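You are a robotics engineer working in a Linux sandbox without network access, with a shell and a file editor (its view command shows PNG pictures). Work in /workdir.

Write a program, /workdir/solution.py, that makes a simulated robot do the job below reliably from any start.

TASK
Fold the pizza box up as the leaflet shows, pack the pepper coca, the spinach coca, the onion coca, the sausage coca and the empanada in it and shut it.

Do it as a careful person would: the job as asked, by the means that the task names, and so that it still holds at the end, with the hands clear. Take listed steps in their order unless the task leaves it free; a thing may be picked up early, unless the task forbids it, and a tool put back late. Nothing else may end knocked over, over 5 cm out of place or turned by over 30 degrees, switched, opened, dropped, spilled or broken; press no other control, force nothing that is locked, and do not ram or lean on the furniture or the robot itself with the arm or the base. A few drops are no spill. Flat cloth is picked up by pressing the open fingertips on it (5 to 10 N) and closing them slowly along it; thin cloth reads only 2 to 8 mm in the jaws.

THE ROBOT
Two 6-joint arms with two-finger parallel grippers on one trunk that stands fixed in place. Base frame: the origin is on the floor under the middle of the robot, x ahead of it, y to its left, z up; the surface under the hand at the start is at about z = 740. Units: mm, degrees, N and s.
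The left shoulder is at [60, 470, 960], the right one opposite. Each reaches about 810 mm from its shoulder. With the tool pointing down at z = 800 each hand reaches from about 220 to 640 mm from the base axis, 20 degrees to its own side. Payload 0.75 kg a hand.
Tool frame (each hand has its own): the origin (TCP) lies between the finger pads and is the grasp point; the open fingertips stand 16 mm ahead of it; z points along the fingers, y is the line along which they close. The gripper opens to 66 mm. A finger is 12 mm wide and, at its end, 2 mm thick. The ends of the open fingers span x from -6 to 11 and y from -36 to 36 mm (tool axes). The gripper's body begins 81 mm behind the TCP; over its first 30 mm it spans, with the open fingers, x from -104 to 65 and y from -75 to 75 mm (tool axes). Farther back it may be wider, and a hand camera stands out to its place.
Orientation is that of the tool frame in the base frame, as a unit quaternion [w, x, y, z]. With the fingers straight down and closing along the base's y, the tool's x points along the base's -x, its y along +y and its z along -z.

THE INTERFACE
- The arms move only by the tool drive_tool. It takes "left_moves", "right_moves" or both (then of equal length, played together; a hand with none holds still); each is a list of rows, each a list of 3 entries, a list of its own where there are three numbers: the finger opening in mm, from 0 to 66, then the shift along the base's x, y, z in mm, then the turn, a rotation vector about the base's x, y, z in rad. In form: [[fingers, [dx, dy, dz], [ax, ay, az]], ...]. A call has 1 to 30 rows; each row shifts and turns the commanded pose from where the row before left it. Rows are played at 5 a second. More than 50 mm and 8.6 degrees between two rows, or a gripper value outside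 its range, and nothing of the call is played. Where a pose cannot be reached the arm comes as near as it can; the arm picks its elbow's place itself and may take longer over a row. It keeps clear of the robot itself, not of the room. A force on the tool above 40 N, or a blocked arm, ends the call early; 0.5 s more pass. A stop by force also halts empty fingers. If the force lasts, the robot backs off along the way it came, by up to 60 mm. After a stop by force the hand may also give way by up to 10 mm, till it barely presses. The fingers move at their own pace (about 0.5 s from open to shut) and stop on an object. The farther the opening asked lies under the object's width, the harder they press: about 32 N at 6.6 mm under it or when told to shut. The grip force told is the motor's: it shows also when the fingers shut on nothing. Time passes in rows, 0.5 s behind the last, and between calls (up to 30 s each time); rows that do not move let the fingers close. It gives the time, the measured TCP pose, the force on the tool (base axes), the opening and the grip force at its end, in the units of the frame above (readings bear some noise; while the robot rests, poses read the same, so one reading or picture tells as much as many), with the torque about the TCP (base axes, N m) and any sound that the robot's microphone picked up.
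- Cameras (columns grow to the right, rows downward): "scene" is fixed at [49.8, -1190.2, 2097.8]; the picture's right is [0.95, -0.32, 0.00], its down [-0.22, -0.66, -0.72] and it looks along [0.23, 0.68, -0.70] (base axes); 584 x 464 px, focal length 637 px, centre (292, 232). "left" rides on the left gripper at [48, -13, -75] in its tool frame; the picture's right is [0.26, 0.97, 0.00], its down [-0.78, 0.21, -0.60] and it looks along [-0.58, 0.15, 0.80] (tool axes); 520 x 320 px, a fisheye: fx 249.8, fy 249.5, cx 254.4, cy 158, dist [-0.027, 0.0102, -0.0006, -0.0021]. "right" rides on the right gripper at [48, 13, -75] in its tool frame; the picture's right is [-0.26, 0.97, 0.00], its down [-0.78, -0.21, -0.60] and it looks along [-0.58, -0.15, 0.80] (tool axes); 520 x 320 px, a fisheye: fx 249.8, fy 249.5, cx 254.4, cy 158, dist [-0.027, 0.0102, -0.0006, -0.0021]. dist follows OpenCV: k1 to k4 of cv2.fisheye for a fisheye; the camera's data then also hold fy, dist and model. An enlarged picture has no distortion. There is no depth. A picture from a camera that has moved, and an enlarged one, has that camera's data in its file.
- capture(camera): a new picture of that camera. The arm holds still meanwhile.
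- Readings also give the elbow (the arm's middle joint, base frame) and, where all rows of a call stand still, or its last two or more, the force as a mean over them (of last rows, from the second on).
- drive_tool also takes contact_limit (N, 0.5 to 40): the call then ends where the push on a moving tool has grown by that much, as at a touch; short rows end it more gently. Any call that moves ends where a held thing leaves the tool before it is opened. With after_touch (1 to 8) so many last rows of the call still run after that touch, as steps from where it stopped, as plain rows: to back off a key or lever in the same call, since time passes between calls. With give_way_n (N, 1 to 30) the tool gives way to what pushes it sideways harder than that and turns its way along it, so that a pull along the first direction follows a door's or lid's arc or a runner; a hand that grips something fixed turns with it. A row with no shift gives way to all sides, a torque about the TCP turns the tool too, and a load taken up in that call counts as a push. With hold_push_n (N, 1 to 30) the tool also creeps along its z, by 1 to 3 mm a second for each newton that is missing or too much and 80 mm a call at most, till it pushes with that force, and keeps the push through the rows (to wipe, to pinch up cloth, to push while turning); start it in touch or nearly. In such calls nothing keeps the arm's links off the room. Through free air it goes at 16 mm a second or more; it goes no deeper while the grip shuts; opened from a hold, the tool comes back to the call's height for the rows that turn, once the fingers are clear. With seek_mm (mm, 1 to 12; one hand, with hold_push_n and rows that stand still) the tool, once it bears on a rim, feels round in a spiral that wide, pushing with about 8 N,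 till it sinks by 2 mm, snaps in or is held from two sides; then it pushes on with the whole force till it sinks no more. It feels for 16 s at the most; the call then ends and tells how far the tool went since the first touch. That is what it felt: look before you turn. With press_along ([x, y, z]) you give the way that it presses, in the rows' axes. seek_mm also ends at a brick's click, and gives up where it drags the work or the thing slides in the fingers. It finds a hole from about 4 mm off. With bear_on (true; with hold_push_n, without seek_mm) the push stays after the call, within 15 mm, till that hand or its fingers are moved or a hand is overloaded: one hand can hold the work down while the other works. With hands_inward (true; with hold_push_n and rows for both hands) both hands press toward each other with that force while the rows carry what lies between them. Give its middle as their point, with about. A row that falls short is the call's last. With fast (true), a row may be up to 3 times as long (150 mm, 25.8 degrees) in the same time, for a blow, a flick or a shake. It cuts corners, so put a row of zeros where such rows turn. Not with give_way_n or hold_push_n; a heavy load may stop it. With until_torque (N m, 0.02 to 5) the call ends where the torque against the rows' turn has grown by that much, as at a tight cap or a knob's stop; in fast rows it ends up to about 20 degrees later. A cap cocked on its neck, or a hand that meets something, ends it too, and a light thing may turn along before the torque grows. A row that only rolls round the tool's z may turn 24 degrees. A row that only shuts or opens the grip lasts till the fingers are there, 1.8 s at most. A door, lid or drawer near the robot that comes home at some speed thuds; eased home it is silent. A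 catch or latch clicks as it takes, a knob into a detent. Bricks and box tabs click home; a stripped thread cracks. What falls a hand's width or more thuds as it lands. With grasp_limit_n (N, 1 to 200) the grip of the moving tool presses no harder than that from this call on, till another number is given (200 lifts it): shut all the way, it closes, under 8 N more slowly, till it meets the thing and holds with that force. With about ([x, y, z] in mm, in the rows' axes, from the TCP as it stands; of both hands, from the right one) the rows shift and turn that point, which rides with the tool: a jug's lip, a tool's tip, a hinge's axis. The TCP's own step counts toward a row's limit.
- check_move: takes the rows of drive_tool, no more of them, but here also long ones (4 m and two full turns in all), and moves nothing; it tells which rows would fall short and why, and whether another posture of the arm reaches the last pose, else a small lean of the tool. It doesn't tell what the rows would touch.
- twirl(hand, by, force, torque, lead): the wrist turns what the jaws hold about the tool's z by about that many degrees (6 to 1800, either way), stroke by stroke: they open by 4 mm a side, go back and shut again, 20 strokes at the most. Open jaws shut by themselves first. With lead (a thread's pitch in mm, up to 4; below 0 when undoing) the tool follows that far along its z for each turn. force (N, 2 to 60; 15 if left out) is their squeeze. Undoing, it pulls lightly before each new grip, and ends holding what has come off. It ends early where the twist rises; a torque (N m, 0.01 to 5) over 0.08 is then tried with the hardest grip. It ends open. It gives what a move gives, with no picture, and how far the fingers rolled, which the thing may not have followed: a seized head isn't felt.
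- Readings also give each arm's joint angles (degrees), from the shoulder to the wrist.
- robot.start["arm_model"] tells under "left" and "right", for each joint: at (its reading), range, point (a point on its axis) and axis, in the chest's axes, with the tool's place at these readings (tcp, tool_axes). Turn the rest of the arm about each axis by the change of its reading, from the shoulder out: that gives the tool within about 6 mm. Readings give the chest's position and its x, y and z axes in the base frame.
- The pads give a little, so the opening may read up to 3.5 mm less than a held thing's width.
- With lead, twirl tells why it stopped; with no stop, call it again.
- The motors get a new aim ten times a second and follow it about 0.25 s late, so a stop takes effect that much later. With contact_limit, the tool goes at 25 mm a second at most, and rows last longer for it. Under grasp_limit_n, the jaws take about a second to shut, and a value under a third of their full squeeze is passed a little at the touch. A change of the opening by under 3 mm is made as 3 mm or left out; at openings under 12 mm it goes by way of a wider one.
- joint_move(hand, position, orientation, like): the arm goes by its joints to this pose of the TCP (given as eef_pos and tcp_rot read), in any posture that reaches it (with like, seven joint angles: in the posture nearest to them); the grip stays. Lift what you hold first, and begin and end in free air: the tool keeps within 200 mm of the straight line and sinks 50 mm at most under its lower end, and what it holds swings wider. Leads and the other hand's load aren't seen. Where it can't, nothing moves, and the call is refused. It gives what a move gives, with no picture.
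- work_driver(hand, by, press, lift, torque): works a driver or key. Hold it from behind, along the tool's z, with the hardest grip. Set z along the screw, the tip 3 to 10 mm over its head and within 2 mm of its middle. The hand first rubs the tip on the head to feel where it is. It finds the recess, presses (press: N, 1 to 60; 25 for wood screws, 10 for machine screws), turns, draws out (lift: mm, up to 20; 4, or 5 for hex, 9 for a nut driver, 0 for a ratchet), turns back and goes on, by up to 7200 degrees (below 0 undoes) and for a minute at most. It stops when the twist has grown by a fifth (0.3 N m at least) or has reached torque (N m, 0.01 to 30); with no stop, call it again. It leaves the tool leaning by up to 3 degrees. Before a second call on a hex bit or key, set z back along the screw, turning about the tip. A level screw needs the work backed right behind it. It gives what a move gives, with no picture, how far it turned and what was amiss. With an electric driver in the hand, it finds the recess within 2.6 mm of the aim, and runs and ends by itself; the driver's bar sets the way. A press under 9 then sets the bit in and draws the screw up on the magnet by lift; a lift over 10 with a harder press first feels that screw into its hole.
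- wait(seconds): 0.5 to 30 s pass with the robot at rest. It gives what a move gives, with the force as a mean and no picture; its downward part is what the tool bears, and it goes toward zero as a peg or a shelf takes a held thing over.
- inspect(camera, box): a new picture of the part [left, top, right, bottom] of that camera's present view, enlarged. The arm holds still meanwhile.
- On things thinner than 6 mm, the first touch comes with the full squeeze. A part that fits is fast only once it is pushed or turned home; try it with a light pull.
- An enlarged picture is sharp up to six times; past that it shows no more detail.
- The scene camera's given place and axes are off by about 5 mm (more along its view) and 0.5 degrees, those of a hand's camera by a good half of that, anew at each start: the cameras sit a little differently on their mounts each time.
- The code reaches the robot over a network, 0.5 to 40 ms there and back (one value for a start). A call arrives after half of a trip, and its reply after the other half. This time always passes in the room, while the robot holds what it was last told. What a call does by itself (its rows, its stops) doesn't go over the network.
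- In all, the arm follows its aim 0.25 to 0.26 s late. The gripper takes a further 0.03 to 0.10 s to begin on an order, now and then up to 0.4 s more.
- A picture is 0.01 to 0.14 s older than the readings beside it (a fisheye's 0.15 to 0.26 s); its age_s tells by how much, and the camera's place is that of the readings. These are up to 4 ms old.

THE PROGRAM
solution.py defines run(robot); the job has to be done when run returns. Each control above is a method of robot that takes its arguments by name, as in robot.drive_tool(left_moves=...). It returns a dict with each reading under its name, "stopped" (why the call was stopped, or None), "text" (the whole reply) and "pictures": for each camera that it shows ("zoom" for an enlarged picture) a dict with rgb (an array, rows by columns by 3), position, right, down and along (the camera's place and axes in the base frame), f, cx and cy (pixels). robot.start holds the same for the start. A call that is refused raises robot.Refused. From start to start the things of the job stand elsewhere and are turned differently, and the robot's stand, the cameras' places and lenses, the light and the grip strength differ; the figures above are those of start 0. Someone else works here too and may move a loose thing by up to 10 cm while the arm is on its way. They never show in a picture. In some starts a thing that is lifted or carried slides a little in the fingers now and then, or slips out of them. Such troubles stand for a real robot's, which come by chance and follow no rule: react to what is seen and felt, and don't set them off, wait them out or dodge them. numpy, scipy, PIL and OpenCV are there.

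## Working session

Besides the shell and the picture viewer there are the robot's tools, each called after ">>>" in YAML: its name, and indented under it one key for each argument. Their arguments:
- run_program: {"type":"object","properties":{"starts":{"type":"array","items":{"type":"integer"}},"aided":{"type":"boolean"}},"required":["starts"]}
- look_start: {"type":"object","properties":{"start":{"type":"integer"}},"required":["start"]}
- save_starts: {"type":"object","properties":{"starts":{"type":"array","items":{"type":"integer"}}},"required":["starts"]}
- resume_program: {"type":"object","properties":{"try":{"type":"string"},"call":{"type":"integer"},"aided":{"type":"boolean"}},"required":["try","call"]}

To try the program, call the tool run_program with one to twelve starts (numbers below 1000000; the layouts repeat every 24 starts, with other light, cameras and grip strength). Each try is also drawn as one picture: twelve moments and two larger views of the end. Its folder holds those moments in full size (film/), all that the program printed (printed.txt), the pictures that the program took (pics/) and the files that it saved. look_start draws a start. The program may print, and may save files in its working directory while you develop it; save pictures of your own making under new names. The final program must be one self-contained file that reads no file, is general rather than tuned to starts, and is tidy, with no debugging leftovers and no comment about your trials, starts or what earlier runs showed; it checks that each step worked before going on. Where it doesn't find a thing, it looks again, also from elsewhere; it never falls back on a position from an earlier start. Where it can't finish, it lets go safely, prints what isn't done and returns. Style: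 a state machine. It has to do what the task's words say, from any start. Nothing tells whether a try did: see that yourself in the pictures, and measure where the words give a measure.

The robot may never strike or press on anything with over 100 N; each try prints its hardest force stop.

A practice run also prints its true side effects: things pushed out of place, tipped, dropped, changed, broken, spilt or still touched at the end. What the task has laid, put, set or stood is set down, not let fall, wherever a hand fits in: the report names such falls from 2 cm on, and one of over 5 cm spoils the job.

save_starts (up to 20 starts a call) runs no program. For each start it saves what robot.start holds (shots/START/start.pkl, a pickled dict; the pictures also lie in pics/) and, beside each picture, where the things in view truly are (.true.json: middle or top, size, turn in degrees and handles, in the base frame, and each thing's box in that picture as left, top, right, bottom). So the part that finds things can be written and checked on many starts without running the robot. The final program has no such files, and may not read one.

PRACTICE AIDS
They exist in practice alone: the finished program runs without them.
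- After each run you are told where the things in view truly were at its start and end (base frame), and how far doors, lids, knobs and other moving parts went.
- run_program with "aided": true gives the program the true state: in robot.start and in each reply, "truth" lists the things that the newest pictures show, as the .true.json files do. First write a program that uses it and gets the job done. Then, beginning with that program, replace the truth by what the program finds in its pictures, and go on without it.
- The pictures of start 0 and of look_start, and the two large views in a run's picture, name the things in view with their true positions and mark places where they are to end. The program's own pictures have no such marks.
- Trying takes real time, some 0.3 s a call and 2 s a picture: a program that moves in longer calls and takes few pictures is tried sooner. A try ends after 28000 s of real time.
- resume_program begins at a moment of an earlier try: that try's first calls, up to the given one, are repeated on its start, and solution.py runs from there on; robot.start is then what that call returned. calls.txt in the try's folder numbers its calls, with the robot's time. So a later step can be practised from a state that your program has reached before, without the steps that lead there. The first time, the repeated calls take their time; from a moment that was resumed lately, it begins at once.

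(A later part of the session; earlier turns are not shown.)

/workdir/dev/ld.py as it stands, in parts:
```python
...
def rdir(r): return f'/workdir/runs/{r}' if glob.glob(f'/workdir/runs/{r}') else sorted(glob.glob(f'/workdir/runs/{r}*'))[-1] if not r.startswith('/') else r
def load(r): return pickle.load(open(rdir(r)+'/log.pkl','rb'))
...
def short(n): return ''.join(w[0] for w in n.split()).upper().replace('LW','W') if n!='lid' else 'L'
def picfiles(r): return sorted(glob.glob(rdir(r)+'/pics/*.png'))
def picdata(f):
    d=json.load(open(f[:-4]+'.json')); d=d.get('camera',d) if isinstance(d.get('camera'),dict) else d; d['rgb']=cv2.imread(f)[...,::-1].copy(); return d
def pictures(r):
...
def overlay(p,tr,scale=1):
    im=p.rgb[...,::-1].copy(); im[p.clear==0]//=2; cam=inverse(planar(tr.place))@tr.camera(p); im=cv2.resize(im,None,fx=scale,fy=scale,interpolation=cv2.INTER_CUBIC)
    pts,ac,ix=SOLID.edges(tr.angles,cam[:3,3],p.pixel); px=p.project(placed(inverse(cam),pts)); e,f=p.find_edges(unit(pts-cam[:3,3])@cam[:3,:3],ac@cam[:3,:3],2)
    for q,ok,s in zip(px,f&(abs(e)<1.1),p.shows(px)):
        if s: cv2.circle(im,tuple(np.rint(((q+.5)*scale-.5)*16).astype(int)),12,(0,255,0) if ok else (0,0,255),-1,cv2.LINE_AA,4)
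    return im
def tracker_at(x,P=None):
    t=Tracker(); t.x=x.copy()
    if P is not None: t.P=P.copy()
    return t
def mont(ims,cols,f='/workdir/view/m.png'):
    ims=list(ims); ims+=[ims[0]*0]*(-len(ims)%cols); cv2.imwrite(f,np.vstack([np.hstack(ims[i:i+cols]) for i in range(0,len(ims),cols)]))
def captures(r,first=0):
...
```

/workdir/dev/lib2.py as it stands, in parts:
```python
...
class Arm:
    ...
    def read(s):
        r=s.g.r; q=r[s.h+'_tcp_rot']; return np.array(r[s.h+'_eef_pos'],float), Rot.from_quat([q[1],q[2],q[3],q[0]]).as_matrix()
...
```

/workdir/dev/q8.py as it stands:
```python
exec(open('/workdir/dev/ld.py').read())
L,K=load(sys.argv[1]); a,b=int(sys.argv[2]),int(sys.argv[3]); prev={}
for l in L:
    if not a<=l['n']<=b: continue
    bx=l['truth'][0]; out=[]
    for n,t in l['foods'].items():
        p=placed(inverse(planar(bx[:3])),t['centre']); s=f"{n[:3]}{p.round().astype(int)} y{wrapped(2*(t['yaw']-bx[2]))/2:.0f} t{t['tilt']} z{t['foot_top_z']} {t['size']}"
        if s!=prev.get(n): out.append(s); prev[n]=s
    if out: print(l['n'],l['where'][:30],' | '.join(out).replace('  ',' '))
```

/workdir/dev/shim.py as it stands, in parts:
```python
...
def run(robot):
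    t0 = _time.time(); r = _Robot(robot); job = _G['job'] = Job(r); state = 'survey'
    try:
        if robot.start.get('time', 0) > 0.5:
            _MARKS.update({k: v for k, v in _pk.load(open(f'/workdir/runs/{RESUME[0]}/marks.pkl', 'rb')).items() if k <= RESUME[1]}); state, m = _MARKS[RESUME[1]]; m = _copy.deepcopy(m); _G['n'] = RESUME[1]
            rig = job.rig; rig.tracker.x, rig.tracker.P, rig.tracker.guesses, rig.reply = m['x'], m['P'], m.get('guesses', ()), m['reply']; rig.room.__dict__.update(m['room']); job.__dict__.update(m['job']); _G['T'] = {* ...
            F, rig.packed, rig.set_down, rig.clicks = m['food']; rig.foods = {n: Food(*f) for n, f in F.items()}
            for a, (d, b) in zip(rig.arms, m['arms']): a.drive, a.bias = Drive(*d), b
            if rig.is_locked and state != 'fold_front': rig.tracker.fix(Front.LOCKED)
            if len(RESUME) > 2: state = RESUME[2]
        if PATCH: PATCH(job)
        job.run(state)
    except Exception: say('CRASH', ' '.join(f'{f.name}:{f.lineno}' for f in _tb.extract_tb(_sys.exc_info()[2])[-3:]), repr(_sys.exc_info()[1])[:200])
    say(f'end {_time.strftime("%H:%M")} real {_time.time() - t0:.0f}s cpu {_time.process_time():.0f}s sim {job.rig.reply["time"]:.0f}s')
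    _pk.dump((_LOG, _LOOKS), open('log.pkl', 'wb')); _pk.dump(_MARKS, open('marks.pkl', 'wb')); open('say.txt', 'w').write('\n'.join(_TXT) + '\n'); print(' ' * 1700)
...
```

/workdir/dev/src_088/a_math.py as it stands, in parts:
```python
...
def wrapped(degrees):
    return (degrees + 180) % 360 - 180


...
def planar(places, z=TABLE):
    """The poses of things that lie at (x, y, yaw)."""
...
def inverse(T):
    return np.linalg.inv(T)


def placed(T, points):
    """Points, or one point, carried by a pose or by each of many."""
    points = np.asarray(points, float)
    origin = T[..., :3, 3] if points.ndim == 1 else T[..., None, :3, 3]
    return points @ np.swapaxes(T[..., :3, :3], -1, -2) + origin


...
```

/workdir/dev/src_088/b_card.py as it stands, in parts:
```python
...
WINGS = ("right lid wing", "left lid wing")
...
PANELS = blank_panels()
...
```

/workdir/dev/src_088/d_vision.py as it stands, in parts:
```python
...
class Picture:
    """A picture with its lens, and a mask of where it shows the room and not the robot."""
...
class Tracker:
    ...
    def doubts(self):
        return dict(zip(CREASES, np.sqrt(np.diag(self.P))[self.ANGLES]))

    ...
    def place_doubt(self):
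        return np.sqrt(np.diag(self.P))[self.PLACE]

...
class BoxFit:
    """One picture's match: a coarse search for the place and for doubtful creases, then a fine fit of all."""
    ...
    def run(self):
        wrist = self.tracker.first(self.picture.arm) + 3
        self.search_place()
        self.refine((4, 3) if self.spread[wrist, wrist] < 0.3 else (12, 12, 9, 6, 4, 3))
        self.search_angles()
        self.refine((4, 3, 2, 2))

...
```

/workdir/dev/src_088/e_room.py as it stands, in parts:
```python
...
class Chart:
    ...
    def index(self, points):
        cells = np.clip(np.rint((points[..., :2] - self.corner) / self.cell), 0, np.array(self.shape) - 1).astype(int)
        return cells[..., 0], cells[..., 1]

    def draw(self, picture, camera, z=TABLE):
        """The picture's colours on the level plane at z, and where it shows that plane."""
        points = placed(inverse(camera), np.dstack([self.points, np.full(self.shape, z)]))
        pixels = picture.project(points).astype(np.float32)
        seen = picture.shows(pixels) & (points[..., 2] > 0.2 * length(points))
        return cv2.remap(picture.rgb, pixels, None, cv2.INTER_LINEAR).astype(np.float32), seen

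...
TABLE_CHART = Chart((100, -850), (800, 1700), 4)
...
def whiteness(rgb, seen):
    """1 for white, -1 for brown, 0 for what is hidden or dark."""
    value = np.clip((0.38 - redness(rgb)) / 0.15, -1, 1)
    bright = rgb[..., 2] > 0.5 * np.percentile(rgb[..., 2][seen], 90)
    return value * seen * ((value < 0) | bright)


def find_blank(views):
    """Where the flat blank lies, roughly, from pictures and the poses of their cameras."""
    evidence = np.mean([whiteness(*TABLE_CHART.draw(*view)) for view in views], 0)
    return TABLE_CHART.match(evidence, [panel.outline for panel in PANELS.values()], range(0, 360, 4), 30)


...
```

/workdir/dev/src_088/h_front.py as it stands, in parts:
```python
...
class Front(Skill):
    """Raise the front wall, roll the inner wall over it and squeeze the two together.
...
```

```bash
cd /workdir && cat > dev/q19.py <<'E'
"where the foods lay in the tray before shutting"
exec(open('/workdir/dev/ld.py').read())
for r in sys.argv[1:]:
    r=r.split('/')[-1]; L,K=load(r); last={}; M=pickle.load(open(rdir(r)+'/marks.pkl','rb')); ns=[k for k in sorted(M) if M[k][0]=='shut']
    if not ns: continue
    for l in L:
        if l['n']>ns[0]: break
        b=l['truth'][0]
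        for n,t in l['foods'].items(): last[n]=(placed(inverse(planar(b[:3])),t['centre']),wrapped(2*(t['yaw']-b[2]))/2)
        A=l['truth'][1]
    P=M[ns[0]][1]['food'][1]
    print(r[2:].replace('_start',' '),' '.join(f"{n[:2]} {p[0]:.0f},{p[1]:.0f}({P[n][0]-p[0]:+.0f},{P[n][1]-p[1]:+.0f})" for n,(p,y) in last.items()),'W',*[round(A.get(w,0)) for w in WINGS])
E
python3 dev/q19.py runs/087* runs/088*; python3 dev/q8.py 088_start71 555 574 | cut -c1-120
```

```text
7 24 pe 0,-29(-0,+1) sp 53,-28(-3,-1) on -56,-28(+1,-1) sa 39,37(-2,-0) em -34,42(-3,-1) W 96 100
7 28 pe 1,-30(-3,-2) sp -52,-27(-3,-3) on 55,-28(-2,-2) sa 37,37(-2,-2) em -35,56(+2,-5) W 99 99
7 29 pe 4,-26(-2,-2) sp -48,-29(-2,-4) on 58,-31(-3,-1) sa 36,37(-3,-2) em -32,41(-1,-4) W 97 99
7 33 pe 3,-30(+1,+2) sp -51,-30(-3,+2) on 54,-30(-1,+0) sa 35,37(-1,+1) em -33,37(+0,-2) W 98 101
7 35 pe 2,-26(-2,-0) sp -56,-31(-2,+1) on 57,-29(-2,-1) sa 38,34(-2,+0) em -34,44(-1,-3) W 100 98
7 37 pe 3,-31(-4,-1) sp 58,-28(-3,-0) on -54,-30(-1,+1) sa 37,40(-3,+0) em -35,39(-0,-2) W 96 103
7 39 pe 1,-28(-1,+0) sp 54,-27(+0,-2) on -58,-28(+1,-1) sa 35,29(+0,-0) em -34,38(+1,-1) W 96 100
7 44 pe 1,-25(-1,-1) sp 52,-29(-3,-3) on -54,-28(-4,-1) sa 34,47(-3,-1) em -34,46(+1,-6) W 101 98
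7 45 pe 2,-28(-0,-2) sp 53,-26(-2,-4) on -54,-29(-3,-2) sa -35,33(+0,+2) em 35,41(-0,-6) W 93 101
7 46 pe 0,-23(+1,+1) sp 60,-28(-2,+1) on -53,-30(-2,+2) sa 38,46(-0,+1) em -31,39(-2,-2) W 96 100
8 25 pe -0,-29(-1,-1) sp -59,-29(-1,-1) on 54,-27(-1,-0) sa 35,47(-1,+1) em -31,42(-0,-3) W 98 100
8 30 pe -6,-27(+0,-1) sp 51,-29(+0,-1) on -58,-28(+1,-1) sa -34,38(-1,+1) em 35,39(+2,-4) W 101 101
8 34 pe 1,-27(-3,-1) sp -58,-29(-0,+1) on 53,-29(-1,-1) sa 37,39(-1,+1) em -34,39(+1,-2) W 99 99
8 42 pe -0,-30(-1,-0) sp 56,-27(-2,-0) on -53,-26(-0,-1) sa -35,36(-2,-0) em 37,45(+0,-2) W 100 104
8 50 pe 2,-30(-2,-0) sp 56,-25(-2,-2) on -55,-28(-0,-1) sa -35,35(+2,-1) em 35,42(+2,-4) W 99 100
8 51 pe 2,-28(-3,+0) sp 55,-28(+0,-1) on -55,-28(-2,-1) sa -35,37(-0,+1) em 35,41(+1,-4) W 99 99
8 55 pe -0,-27(-3,+1) sp -52,-28(-0,-3) on 55,-27(-2,+1) sa 36,40(-1,-1) em -34,40(+2,-1) W 104 99
8 60 pe 2,-30(-1,+0) sp -58,-29(+1,+2) on 58,-29(+0,+0) sa -34,46(+2,+1) em 37,42(+4,-1) W 99 100
8 62 pe 2,-27(+1,+1) sp 36,38(+1,-1) on -35,36(+2,+2) sa 55,-27(+2,+1) em -56,-29(+2,+1) W 100 102
8 67 pe 2,-29(-0,-1) sp -58,-31(+2,-0) on 59,-28(+1,-1) sa 34,37(+0,+1) em -37,42(+2,-1) W 101 99
8 71 pe 0,-28(-2,+0) sp -60,-29(+0,+2) on 55,-30(+1,+0) sa 37,44(-2,+1) em -34,38(+3,-3) W 101 101
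555 fly:1287<aim_at_food pep[ 0 -28 13] y-89 t0 z[743.0, 763.0] [56.0, 46.0, 20.0] | spi[ 37 -391  20] y36 t0 z[750.0, 7
561 take:2345 spi[ 37 -392  20] y38 t0 z[750.0, 770.0] [56.0, 46.0, 20.0]
563 carry:2373 spi[ 38 -392  65] y39 t0 z[795.0, 815.0] [56.0, 46.0, 20.0]
564 bring_over:2367<carry spi[ -24 -163  82] y78 t2 z[811.0, 833.0] [56.0, 46.0, 20.0]
565 bring_over:2367<carry spi[-61 -30 79] y1 t3 z[807.0, 831.0] [56.0, 46.0, 20.0]
567 bring_over:2367<lower spi[-65 -29 83] y0 t1 z[813.0, 833.0] [56.0, 46.0, 20.0]
568 lower:2396 spi[-65 -29 46] y0 t0 z[776.0, 796.0] [56.0, 46.0, 20.0]
569 lower:2397 spi[-65 -29 22] y1 t1 z[752.0, 772.0] [56.0, 46.0, 20.0]
570 lower:2401 spi[-60 -29 17] y0 t1 z[746.0, 767.0] [56.0, 46.0, 20.0]
571 let_go:2411 spi[-60 -29 13] y0 t0 z[743.0, 763.0] [56.0, 46.0, 20.0]
```

```bash
cd /workdir && f(){ n=$(grep "shut>finish\|STUCK" runs/$1/say.txt | head -1 | cut -d' ' -f1); python3 dev/tr.py $1 $2 $3 BW,L,LF | sed 's/ t[0-9]* box//;s/ w[0-9]* G[0-9]//g' | cut -c1-170; }; echo 34; grep "shut>" runs/088_start34/say.txt | cut -c1-60;  f 088_start34 650 668; echo 55; f 088_start55 730 750;  echo 51; f 088_start51 783 799
```

```text
34
633 shut>shut 340 61 180 
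670 shut>shut 340 63 180 BW=88 L=90(94) LF=62~10(86) RBE=90(
670 shut>finish 340 63 180 L=90(94) LF=62~10(86) RBE=90(96) 
650 340 63 180 BW=91 L=66 LF=65 |r [-1 99 37] miss[1 -1 1] ff[0 0 0] F[4 3 2]
651 340 63 180 BW=91 L=69 LF=66 |l [-1 -54 106] miss[1 0 1] ff[0 0 -2] F[0 2 3] |r [-1 98 38] miss[1 0 1] ff[0 0 0] F[2 3 2]
652 340 63 180 BW=91 L=70 LF=68 |l [-1 -54 103] miss[1 2 1] ff[0 1 -2] F[3 -5 2] |r [0 97 37] miss[0 0 1] ff[0 -1 0] F[3 3 3]
653 340 63 180 BW=91 L=70 LF=74 |l [-1 -54 99] miss[1 2 1] ff[0 1 -2] F[2 -5 3] |r [0 97 37] miss[0 0 1] ff[0 -1 0] F[1 3 2]
654 340 63 180 BW=91 L=70 LF=83 |l [0 -51 97] miss[0 1 1] ff[0 2 -2] F[2 -7 2] |r [0 97 37] miss[0 0 1] ff[0 -2 0] F[4 5 3]
655 340 63 180 BW=91 L=71 LF=96 |l [0 -46 94] miss[0 -1 0] ff[0 2 -2] F[2 -6 2] |r [0 97 37] miss[0 0 1] ff[0 -2 0] F[3 5 3]
656 340 63 180 BW=91 L=71 LF=98 |l [0 -46 93] miss[0 0 1] ff[0 3 -2] F[3 -7 2] |r [0 97 37] miss[0 0 1] ff[0 -3 0] F[2 6 2]
657 340 63 180 BW=91 L=71 LF=102 |l [0 -44 93] miss[0 1 1] ff[0 3 -2] F[2 -7 2] |r [0 97 37] miss[0 0 1] ff[0 -3 0] F[2 6 2]
658 340 63 180 BW=91 L=71 LF=108 |l [0 -43 92] miss[0 0 1] ff[0 3 -2] F[3 -9 1] |r [-1 96 37] miss[1 1 1] ff[0 -3 0] F[2 7 3]
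659 340 64 180 BW=91 L=74 LF=114 |l [0 -42 85] miss[0 -2 -1] ff[0 3 -2] F[-1 -3 4] |r [-1 96 37] miss[1 1 1] ff[0 -3 0] F[1 7 3]
660 339 64 180 BW=91 L=77 LF=114 |l [1 -43 76] miss[-1 -2 -1] ff[0 3 -2] F[-1 -3 3] |r [-1 96 37] miss[1 1 1] ff[0 -3 0] F[2 7 3]
661 339 64 180 BW=91 L=79 LF=113 |l [0 -44 69] miss[0 -2 0] ff[0 3 -2] F[-2 -4 3] |r [-1 96 37] miss[1 1 1] ff[0 -3 0] F[2 6 2]
662 339 64 180 BW=89 L=81 LF=95 |r [-1 97 37] miss[1 0 1] ff[0 0 0] F[1 2 2]
663 339 64 180 BW=89 L=81 LF=95
664 339 64 180 BW=89 L=93 LF=87 |l [2 -39 55] miss[-2 5 6] ff[0 0 -10] F[-1 1 5]
665 wait:1275 339 64 180 BW=89 L=93 LF=87
666 lift_off:1580 339 64 180 BW=89 L=93 LF=87
667 339 64 180 BW=88 L=94 LF=86 |r [-1 137 67] miss[0 0 0] ff[0 0 0] F[-4 -3 -6]
55
730 hover:1528 356 -26 -173 BW=91 LF=65 L=65 |r [0 104 37] miss[0 0 0] ff[0 0 0] F[3 2 3]
731 356 -26 -173 BW=91 LF=65 L=65 |r [-2 97 38] miss[2 -1 0] ff[0 0 0] F[3 1 2]
732 356 -26 -173 BW=91 LF=65 L=67 |l [0 -57 107] miss[0 3 -1] ff[0 0 -2] F[-1 1 4] |r [-3 97 38] miss[3 0 0] ff[0 0 0] F[2 3 2]
733 356 -26 -173 BW=91 LF=69 L=68 |l [0 -56 104] miss[0 3 1] ff[0 1 -2] F[3 -7 1] |r [-2 97 37] miss[2 0 1] ff[0 -1 0] F[4 3 3]
734 356 -26 -173 BW=91 LF=75 L=68 |l [0 -54 100] miss[0 3 0] ff[0 1 -2] F[2 -6 2] |r [-2 97 37] miss[2 0 1] ff[0 -1 0] F[3 3 2]
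735 356 -26 -173 BW=91 LF=78 L=69 |l [0 -53 98] miss[0 4 1] ff[0 2 -2] F[3 -8 2] |r [-2 97 37] miss[2 0 1] ff[0 -2 0] F[2 5 2]
736 356 -25 -173 BW=91 LF=90 L=69 |l [0 -49 95] miss[0 1 -1] ff[0 2 -2] F[1 -4 3] |r [-4 97 38] miss[4 0 0] ff[0 -2 0] F[0 3 3]
737 355 -24 -173 BW=91 LF=93 L=69 |l [1 -49 93] miss[-1 3 0] ff[0 3 -2] F[3 -8 2] |r [-4 96 38] miss[4 1 0] ff[0 -3 0] F[1 4 2]
738 355 -24 -173 BW=91 LF=98 L=69 |l [1 -47 93] miss[-1 3 1] ff[0 3 -2] F[3 -9 1] |r [-4 95 39] miss[4 2 -1] ff[0 -3 0] F[-1 4 1]
739 355 -23 -173 BW=91 LF=102 L=69 |l [1 -46 93] miss[-1 3 0] ff[0 3 -2] F[1 -9 2] |r [-4 95 38] miss[4 2 -1] ff[0 -3 0] F[0 4 2]
740 355 -23 -173 BW=91 LF=107 L=71 |l [1 -44 86] miss[-1 0 -2] ff[0 3 -2] F[-2 -2 4] |r [-3 95 38] miss[3 2 -1] ff[0 -3 0] F[0 5 2]
741 354 -23 -173 BW=91 LF=107 L=74 |l [2 -46 77] miss[-2 1 -2] ff[0 3 -2] F[-1 -1 4] |r [-3 94 38] miss[3 3 0] ff[0 -3 0] F[-1 5 2]
742 354 -23 -173 BW=91 LF=108 L=76 |l [2 -46 72] miss[-2 0 -2] ff[0 3 -2] F[-1 -1 3] |r [-3 94 38] miss[3 3 0] ff[0 -3 0] F[0 4 1]
743 354 -21 -173 BW=87 LF=65 L=60 |r [-2 95 38] miss[2 2 0] ff[0 0 0] F[2 1 2]
744 357 -23 -174 BW=82 LF=77 L=61
745 356 -25 -174 BW=86 LF=129 L=77 |l [-4 -25 73] miss[4 -9 -12] ff[0 0 -10] F[-2 -1 22]
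746 wait:1275 356 -25 -174 BW=86 LF=129 L=78
747 lift_off:1580 347 -20 -173 BW=81 LF=86 L=59
748 347 -20 -173 BW=80 LF=83 L=58 |r [-1 136 69] miss[0 0 0] ff[0 0 0] F[-5 -1 -5]
51
783 390 28 -178 BW=91 L=64 LF=66 |r [0 125 34] miss[0 0 0] ff[0 0 0] F[3 3 3]
784 hover:1528 390 28 -178 BW=91 L=64 LF=66 |r [0 103 36] miss[0 0 0] ff[0 0 0] F[3 2 3]
785 390 28 -178 BW=91 L=64 LF=66 |r [-1 97 38] miss[1 0 0] ff[0 0 0] F[3 3 3]
786 390 28 -178 BW=91 L=68 LF=66 |l [1 -56 107] miss[-1 2 0] ff[0 0 -2] F[-1 1 2] |r [-1 97 38] miss[1 0 0] ff[0 0 0] F[2 2 3]
787 390 28 -178 BW=91 L=68 LF=70 |l [1 -56 103] miss[-1 3 2] ff[0 1 -2] F[4 -5 0] |r [-1 97 38] miss[1 0 0] ff[0 -1 0] F[1 2 2]
788 390 28 -178 BW=91 L=69 LF=75 |l [1 -54 99] miss[-1 3 1] ff[0 1 -2] F[3 -6 2] |r [-2 97 38] miss[2 0 0] ff[0 -1 0] F[1 3 2]
789 390 29 -178 BW=91 L=69 LF=83 |l [1 -52 98] miss[-1 3 0] ff[0 2 -2] F[3 -7 1] |r [-2 96 39] miss[2 1 -1] ff[0 -2 0] F[2 4 2]
790 390 29 -178 BW=91 L=69 LF=93 |l [1 -48 95] miss[-1 1 -1] ff[0 2 -2] F[2 -6 2] |r [-2 96 39] miss[2 1 -1] ff[0 -2 0] F[1 5 2]
791 389 29 -178 BW=91 L=70 LF=97 |l [1 -48 94] miss[-1 2 0] ff[0 3 -2] F[3 -8 1] |r [-2 96 39] miss[2 1 -1] ff[0 -3 0] F[2 6 3]
792 389 29 -178 BW=91 L=70 LF=101 |l [2 -47 93] miss[-2 3 0] ff[0 3 -2] F[4 -8 2] |r [-3 95 39] miss[3 1 -2] ff[0 -3 0] F[0 4 0]
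793 388 29 -178 BW=91 L=70 LF=106 |l [2 -44 93] miss[-2 2 0] ff[0 3 -2] F[3 -9 2] |r [-3 95 39] miss[3 2 -1] ff[0 -3 0] F[0 6 1]
794 388 29 -178 BW=91 L=72 LF=115 |l [3 -42 86] miss[-3 -2 -2] ff[0 3 -2] F[-2 -3 4] |r [-3 95 39] miss[3 2 -1] ff[0 -3 0] F[0 5 1]
795 387 30 -178 BW=91 L=75 LF=115 |l [3 -43 77] miss[-3 -2 -2] ff[0 3 -2] F[-2 -3 4] |r [-2 95 39] miss[2 2 -1] ff[0 -3 0] F[0 6 0]
796 387 30 -178 BW=91 L=78 LF=114 |l [4 -44 70] miss[-4 -2 -1] ff[0 3 -2] F[-2 -4 3] |r [-2 95 39] miss[2 2 -1] ff[0 -3 0] F[0 4 1]
797 388 31 -178 BW=87 L=59 LF=64 |r [-1 96 38] miss[1 1 0] ff[0 0 0] F[1 1 1]
798 393 28 -179 BW=83 L=62 LF=70
799 400 18 180 /13 BW=86 L=76 LF=72
```

```bash
cd /workdir && cat dev/q4.py | head -20; cat > dev/q20.py <<'E'
exec(open('/workdir/dev/ld.py').read())
ims=[]
for a in sys.argv[1:]:
    r,n=a.split(':')
    for k,p in pictures(r):
        if k['n']==int(n):
            t=tracker_at(k['x0'],k['P0']); t.guesses=k['g0']; t.fixed=tuple(Front.LOCKED); f=BoxFit(t,p,{}); f.run(); print(a,f.matched,f.expected,f.contradicted,(f.x-f.prior)[36:39].round(1),t.place_doubt.round(1),{short(c):round(d) for c,d in t.doubts.items() if d>2.5})
            ims.append(overlay(p,tracker_at(f.x[:t.SIZE])))
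mont(ims,3)
E
python3 dev/q20.py 088_start71:666 088_start71:638 088_start60:640 088_start55:806 087_start28:635 087_start25:594
```

```text
exec(open('/workdir/dev/ld.py').read())
ims=[]; want=list(map(int,sys.argv[2:]))
for k,p in pictures(sys.argv[1]):
    if k['n'] in want:
        tr=tracker_at(k['x']); ims.append(overlay(p,tr,1)); A=k['truth'][1]
        print(k['n'],k['ok'],k['where'],' '.join(f"{short(n)}={v:.0f}~{s:.0f}({A.get(n,0):.0f})" for (n,v),s in zip(tr.angles.items(),k['sd'][39:]) if abs(v-A.get(n,0))>2 or s>2))
mont(ims,2)
088_start71:666 80 176 ['lid flap', 'right back ear'] [-1.8  0.4  0.1] [2.6 2.7 1. ] {}
088_start71:638 57 122 ['left side', 'left lid wing'] [-1.7  2.   1.2] [2.7 2.7 1. ] {}
088_start60:640 85 191 ['lid flap'] [-0.   0.3  0. ] [2.7 2.6 1. ] {}
088_start55:806 45 102 ['lid flap', 'left back ear'] [-1.8  1.4 -0.2] [2.8 2.9 1.1] {}
087_start28:635 85 179 ['lid flap', 'right back ear'] [ 0.3  2.6 -0.2] [2.8 2.7 1. ] {'IW': 3}
087_start25:594 93 290 ['back wall', 'right back ear', 'left side', 'left back ear'] [-2.3  2.2  0. ] [1.  1.4 0.2] {'IW': 3}
```

View /workdir/view/m.png

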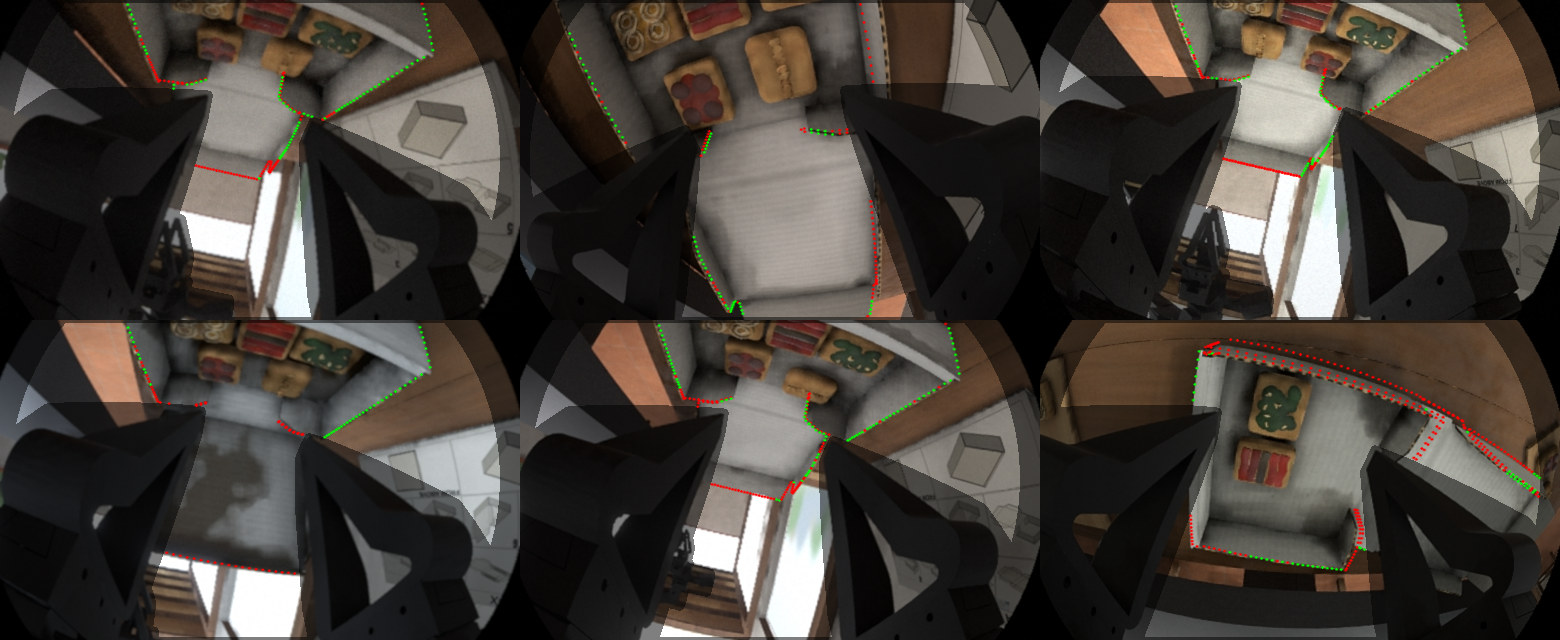

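```bash
cd /workdir && python3 dev/tr.py 088_start55 793 804 BW,L,LF | sed 's/ t[0-9]* box//;s/ w[0-9]* G[0-9]//g' | cut -c1-170; python3 dev/tr.py 088_start55 755 790 BW,L,LF | sed 's/ t[0-9]* box//;s/ w[0-9]* G[0-9]//g' | cut -c1-110 | sed -n '5,12p;22,34p'; cat > dev/q21.py <<'E'
"evidence for the blank at the survey"
exec(open('/workdir/dev/ld.py').read())
ims=[]
for r in sys.argv[1:]:
    r=r.split('/')[-1]; C=list(islice(captures(r),10)); views=[(p,p.pose) for l,p,cam,rig in C[:6]]
    f=[f for f in picfiles(r) if 'scene' in f][1]; s=Picture(picdata(f)); views=[(s,s.pose)]+views
    ev=np.mean([whiteness(*TABLE_CHART.draw(*v)) for v in views],0); sc,pl=find_blank(views); b=C[0][0]['truth'][0]; print(r,round(sc,2),pl,b[:3])
    im=cv2.cvtColor(np.uint8((ev+1)*127),cv2.COLOR_GRAY2BGR)
    for place,col in((pl,(0,0,255)),(b[:3],(0,255,0))):
        for P in PANELS.values(): cv2.polylines(im,[np.int32(np.c_[TABLE_CHART.index(placed(planar(place),np.pad(P.outline,((0,0),(0,1)))))][:,::-1])],True,col)
    ims.append(im[::-1,::-1])
mont(ims,3)
E
sed -i 's/C=\[l for l in L if l\[.what.\]==.capture.\]; F=F\[-len(C):\]; i=0; foods={}/C=[l for l in L if l["what"]=="capture"]; F=F[-len(C):]; i=0; foods={}/' dev/ld.py; python3 dev/q21.py 088_start56 086_start32 088_start71 088_start25 088_start51 088_start60
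```

```text
795 hover:1528 347 -18 -174 LF=77 |l [-3 -87 68] miss[0 0 0] ff[0 0 0] F[-1 -1 2]
796 hover:1530 347 -18 -174 LF=77 |l [1 -85 65] miss[0 0 0] ff[0 0 0] F[1 -3 3]
797 take:2134 347 -19 -174 LF=77 |l [2 -85 59] miss[-2 -1 -1] ff[0 0 -8] F[1 -2 13]
799 hover:1528 347 -19 -174 LF=77 L=53
800 371 -3 -171 BW=72 L=57
801 let_go:2467 371 -3 -171 BW=70 L=57 |l [-20 -98 59] miss[2 -3 -5] ff[0 0 0] F[0 -1 2]
802 let_go:2468 371 -3 -171 LF=76 L=55
762 take:2171 348 -20 -173 BW=88 LF=76 L=66
763 take:2173 348 -20 -173 BW=88 LF=76 L=66
765 hover:1528 348 -20 -173 BW=88 LF=76 L=66
766 take:2177 348 -20 -173 BW=86 LF=76 L=71 |l [0 -50 106] miss[0 1 0] ff[0 0 -1] F[0 0 4]
767 348 -20 -173 BW=86 LF=76 L=71 |r [1 122 37] miss[0 0 0] ff[0 0 0] F[4 2 3]
768 hover:1528 348 -20 -173 BW=86 LF=76 L=71 |r [0 103 37] miss[0 0 0] ff[0 0 0] F[3 2 3]
769 348 -20 -173 BW=86 LF=77 L=71 |r [-1 99 37] miss[1 -2 1] ff[0 0 0] F[3 3 1]
770 348 -20 -173 BW=86 LF=77 L=70 |l [2 -55 101] miss[-2 1 5] ff[0 0 -2] F[-4 7 -1] |r [-1 99 37] miss[1 -2 1]
780 347 -18 -173 BW=88 LF=107 L=80 |l [3 -44 70] miss[-3 -2 -1] ff[0 2 -2] F[-1 -1 4] |r [-1 96 36] miss[1 1 1
781 346 -17 -173 BW=85 LF=76 L=62 |r [-1 96 37] miss[1 1 1] ff[0 0 0] F[3 2 3]
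782 348 -18 -174 BW=82 LF=91 L=61
783 350 -23 -174 BW=87 LF=118 L=87 |l [-1 -37 59] miss[1 3 2] ff[0 0 -10] F[0 -6 17]
784 wait:1275 350 -23 -174 BW=87 LF=119 L=88
785 lift_off:1580 347 -18 -174 BW=84 LF=81 L=65
786 347 -18 -174 BW=84 LF=80 L=65 |r [0 136 69] miss[0 0 0] ff[0 0 0] F[-4 -1 -5]
088_start56 0.63 [744. -86. 348.] [334. -25. 140.]
086_start32 0.66 [356. -26. 144.] [334. -25. 140.]
088_start71 0.66 [292.  58. 192.] [ 289.   52. -168.]
088_start25 0.61 [444.  34. 168.] [440.  31. 163.]
088_start51 0.77 [380. -42. 176.] [367. -36. 176.]
088_start60 0.82 [488.   6. 196.] [ 473.    5. -166.]
```

View /workdir/view/m.png

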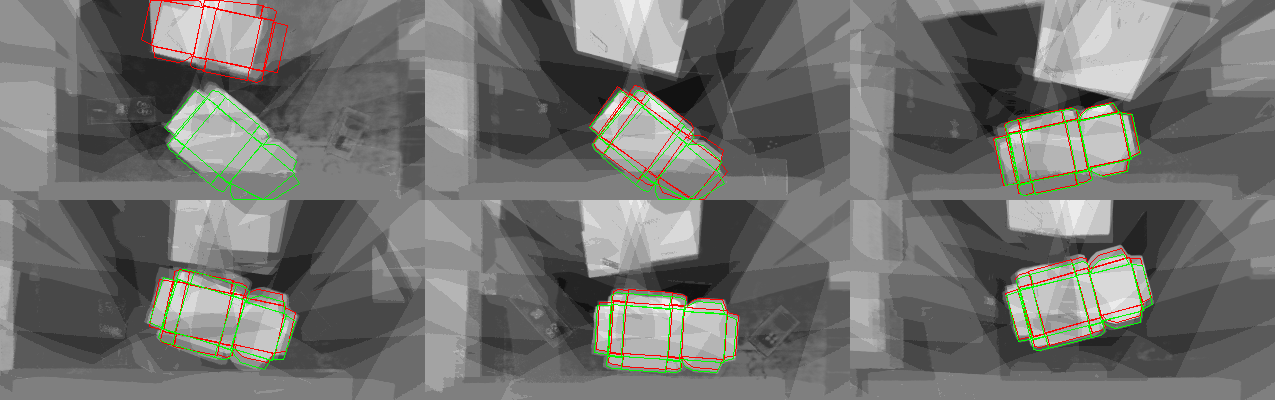

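```bash
cd /workdir && python3 - <<'E'
exec(open('/workdir/dev/ld.py').read())
L,K=load('088_start55')
for l in L:
    if l['n'] in (758,759,760,761,798,799,800,801): print(l['n'],l['where'][:14],l['r'].get('right_joint angles'),l['r'].get('right_eef_pos'),l['r'].get('right_contact_force'),l['r'].get('left_contact_force'),str(l['r'].get('stopped'))[:150])
E
diff -rq src dev/src_088; sed -n 1,146p src/a_math.py | grep -n "^def \|^[A-Z_]* *=" | cut -c1-120; grep -n -A6 "^def tip_at\|^def leaning\|^def attitude\|^def lean(" src/a_math.py
```

```text
758 take:2134 [53.0, 6.5, 0.0, 88.3, -0.3, 85.8, -5.4] [296.0, -159.1, 1027.0] [2.7, 4.3, 0.8] [-0.1, 0.3, 10.3] None
759 fly:1287<fly [6.5, 16.2, 0.0, 122.4, 64.3, 67.1, -137.7] [369.9, -267.9, 895.2] [0.7, -0.8, 2.5] [0.4, 1.7, 12.2] None
760 hover:1528 [21.6, 21.0, 0.0, 119.5, 73.6, 56.7, -135.5] [361.6, -178.8, 872.5] [-3.3, -2.0, 2.6] [0.4, 1.9, 12.2] None
761  [40.9, 31.2, 0.0, 106.2, 83.2, 44.5, -129.2] [342.5, -41.8, 849.1] [-3.2, -4.7, 2.5] [-0.3, 1.6, 11.9] None
798 fly:1287<fly [11.3, 13.3, 0.0, 122.5, 61.9, 62.0, -130.8] [364.7, -250.6, 898.1] [0.2, -1.1, 1.9] [-2.1, 1.9, 13.0] None
799 hover:1528 [26.5, 18.7, 0.0, 117.9, 68.8, 50.9, -126.5] [357.2, -159.9, 877.4] [-3.9, -2.7, 1.4] [-0.5, 1.3, 13.7] None
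800  [36.3, 27.4, 0.0, 106.9, 74.8, 43.0, -122.1] [373.2, -76.3, 862.3] [4.8, 2.9, -2.8] [-0.7, 2.6, 2.4] stopped in row 12 (right hand): the force on the tool passed its limit at 40 N (the readings are from after the stop); the commanded pose is now the m
801 let_go:2467<re [35.9, 27.4, 0.0, 107.0, 74.9, 43.1, -122.2] [375.3, -78.9, 861.8] [4.1, 2.3, -2.9] [0.3, 1.2, 2.5] None
21:NO_FORCE = np.zeros(3)
22:TABLE = 740.0
23:FINGERTIP = 16.0
24:STAND_EDGE = 170.0  # the robot's stand overhangs the table up to this x
37:def sin(degrees):
41:def cos(degrees):
45:def bearing(y, x):
49:def wrapped(degrees):
53:def length(v):
57:def unit(v):
62:def capped(v, most):
66:def turn(axis, degrees=1.0):
70:def pose(place=(0, 0, 0), rotation=np.eye(3)):
76:def planar(places, z=TABLE):
85:def inverse(T):
89:def placed(T, points):
96:def difference(a, b):
101:def nudged(T, change):
105:def shifted(T, shift):
109:def backed(T, distance):
114:def swing(point, axis, degrees):
119:def lean(toward, degrees):
124:def attitude(along, closing):
131:def leaning(toward, degrees):
136:def tip_at(point, R, y=0.0, x=2.5):
141:def grid(*axes):
145:def rectangle(long, wide):
119:def lean(toward, degrees):
120-    """Straight down, tipped toward a level direction."""
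121-    return unit(toward) * sin(degrees) - Z * cos(degrees)
122-
123-
124:def attitude(along, closing):
125-    """The tool's rotation with the fingers along one direction and closing along another."""
126-    z = unit(along)
127-    y = unit(closing - z * (closing @ z))
128-    return np.c_[np.cross(y, z), y, z]
129-
130-
131:def leaning(toward, degrees):
132-    """The tool's rotation with the fingers tipped one way and closing across it; their tips then grip best."""
133-    return attitude(lean(toward, degrees), np.cross(Z, toward))
134-
135-
136:def tip_at(point, R, y=0.0, x=2.5):
137-    """The tool's pose that puts the spot (x, y) of its fingertips' plane at a point."""
138-    return pose(point - R @ [x, y, FINGERTIP], R)
139-
140-
141-def grid(*axes):
142-    return np.stack(np.meshgrid(*axes, indexing="ij"), -1).reshape(-1, len(axes)).astype(float)
```

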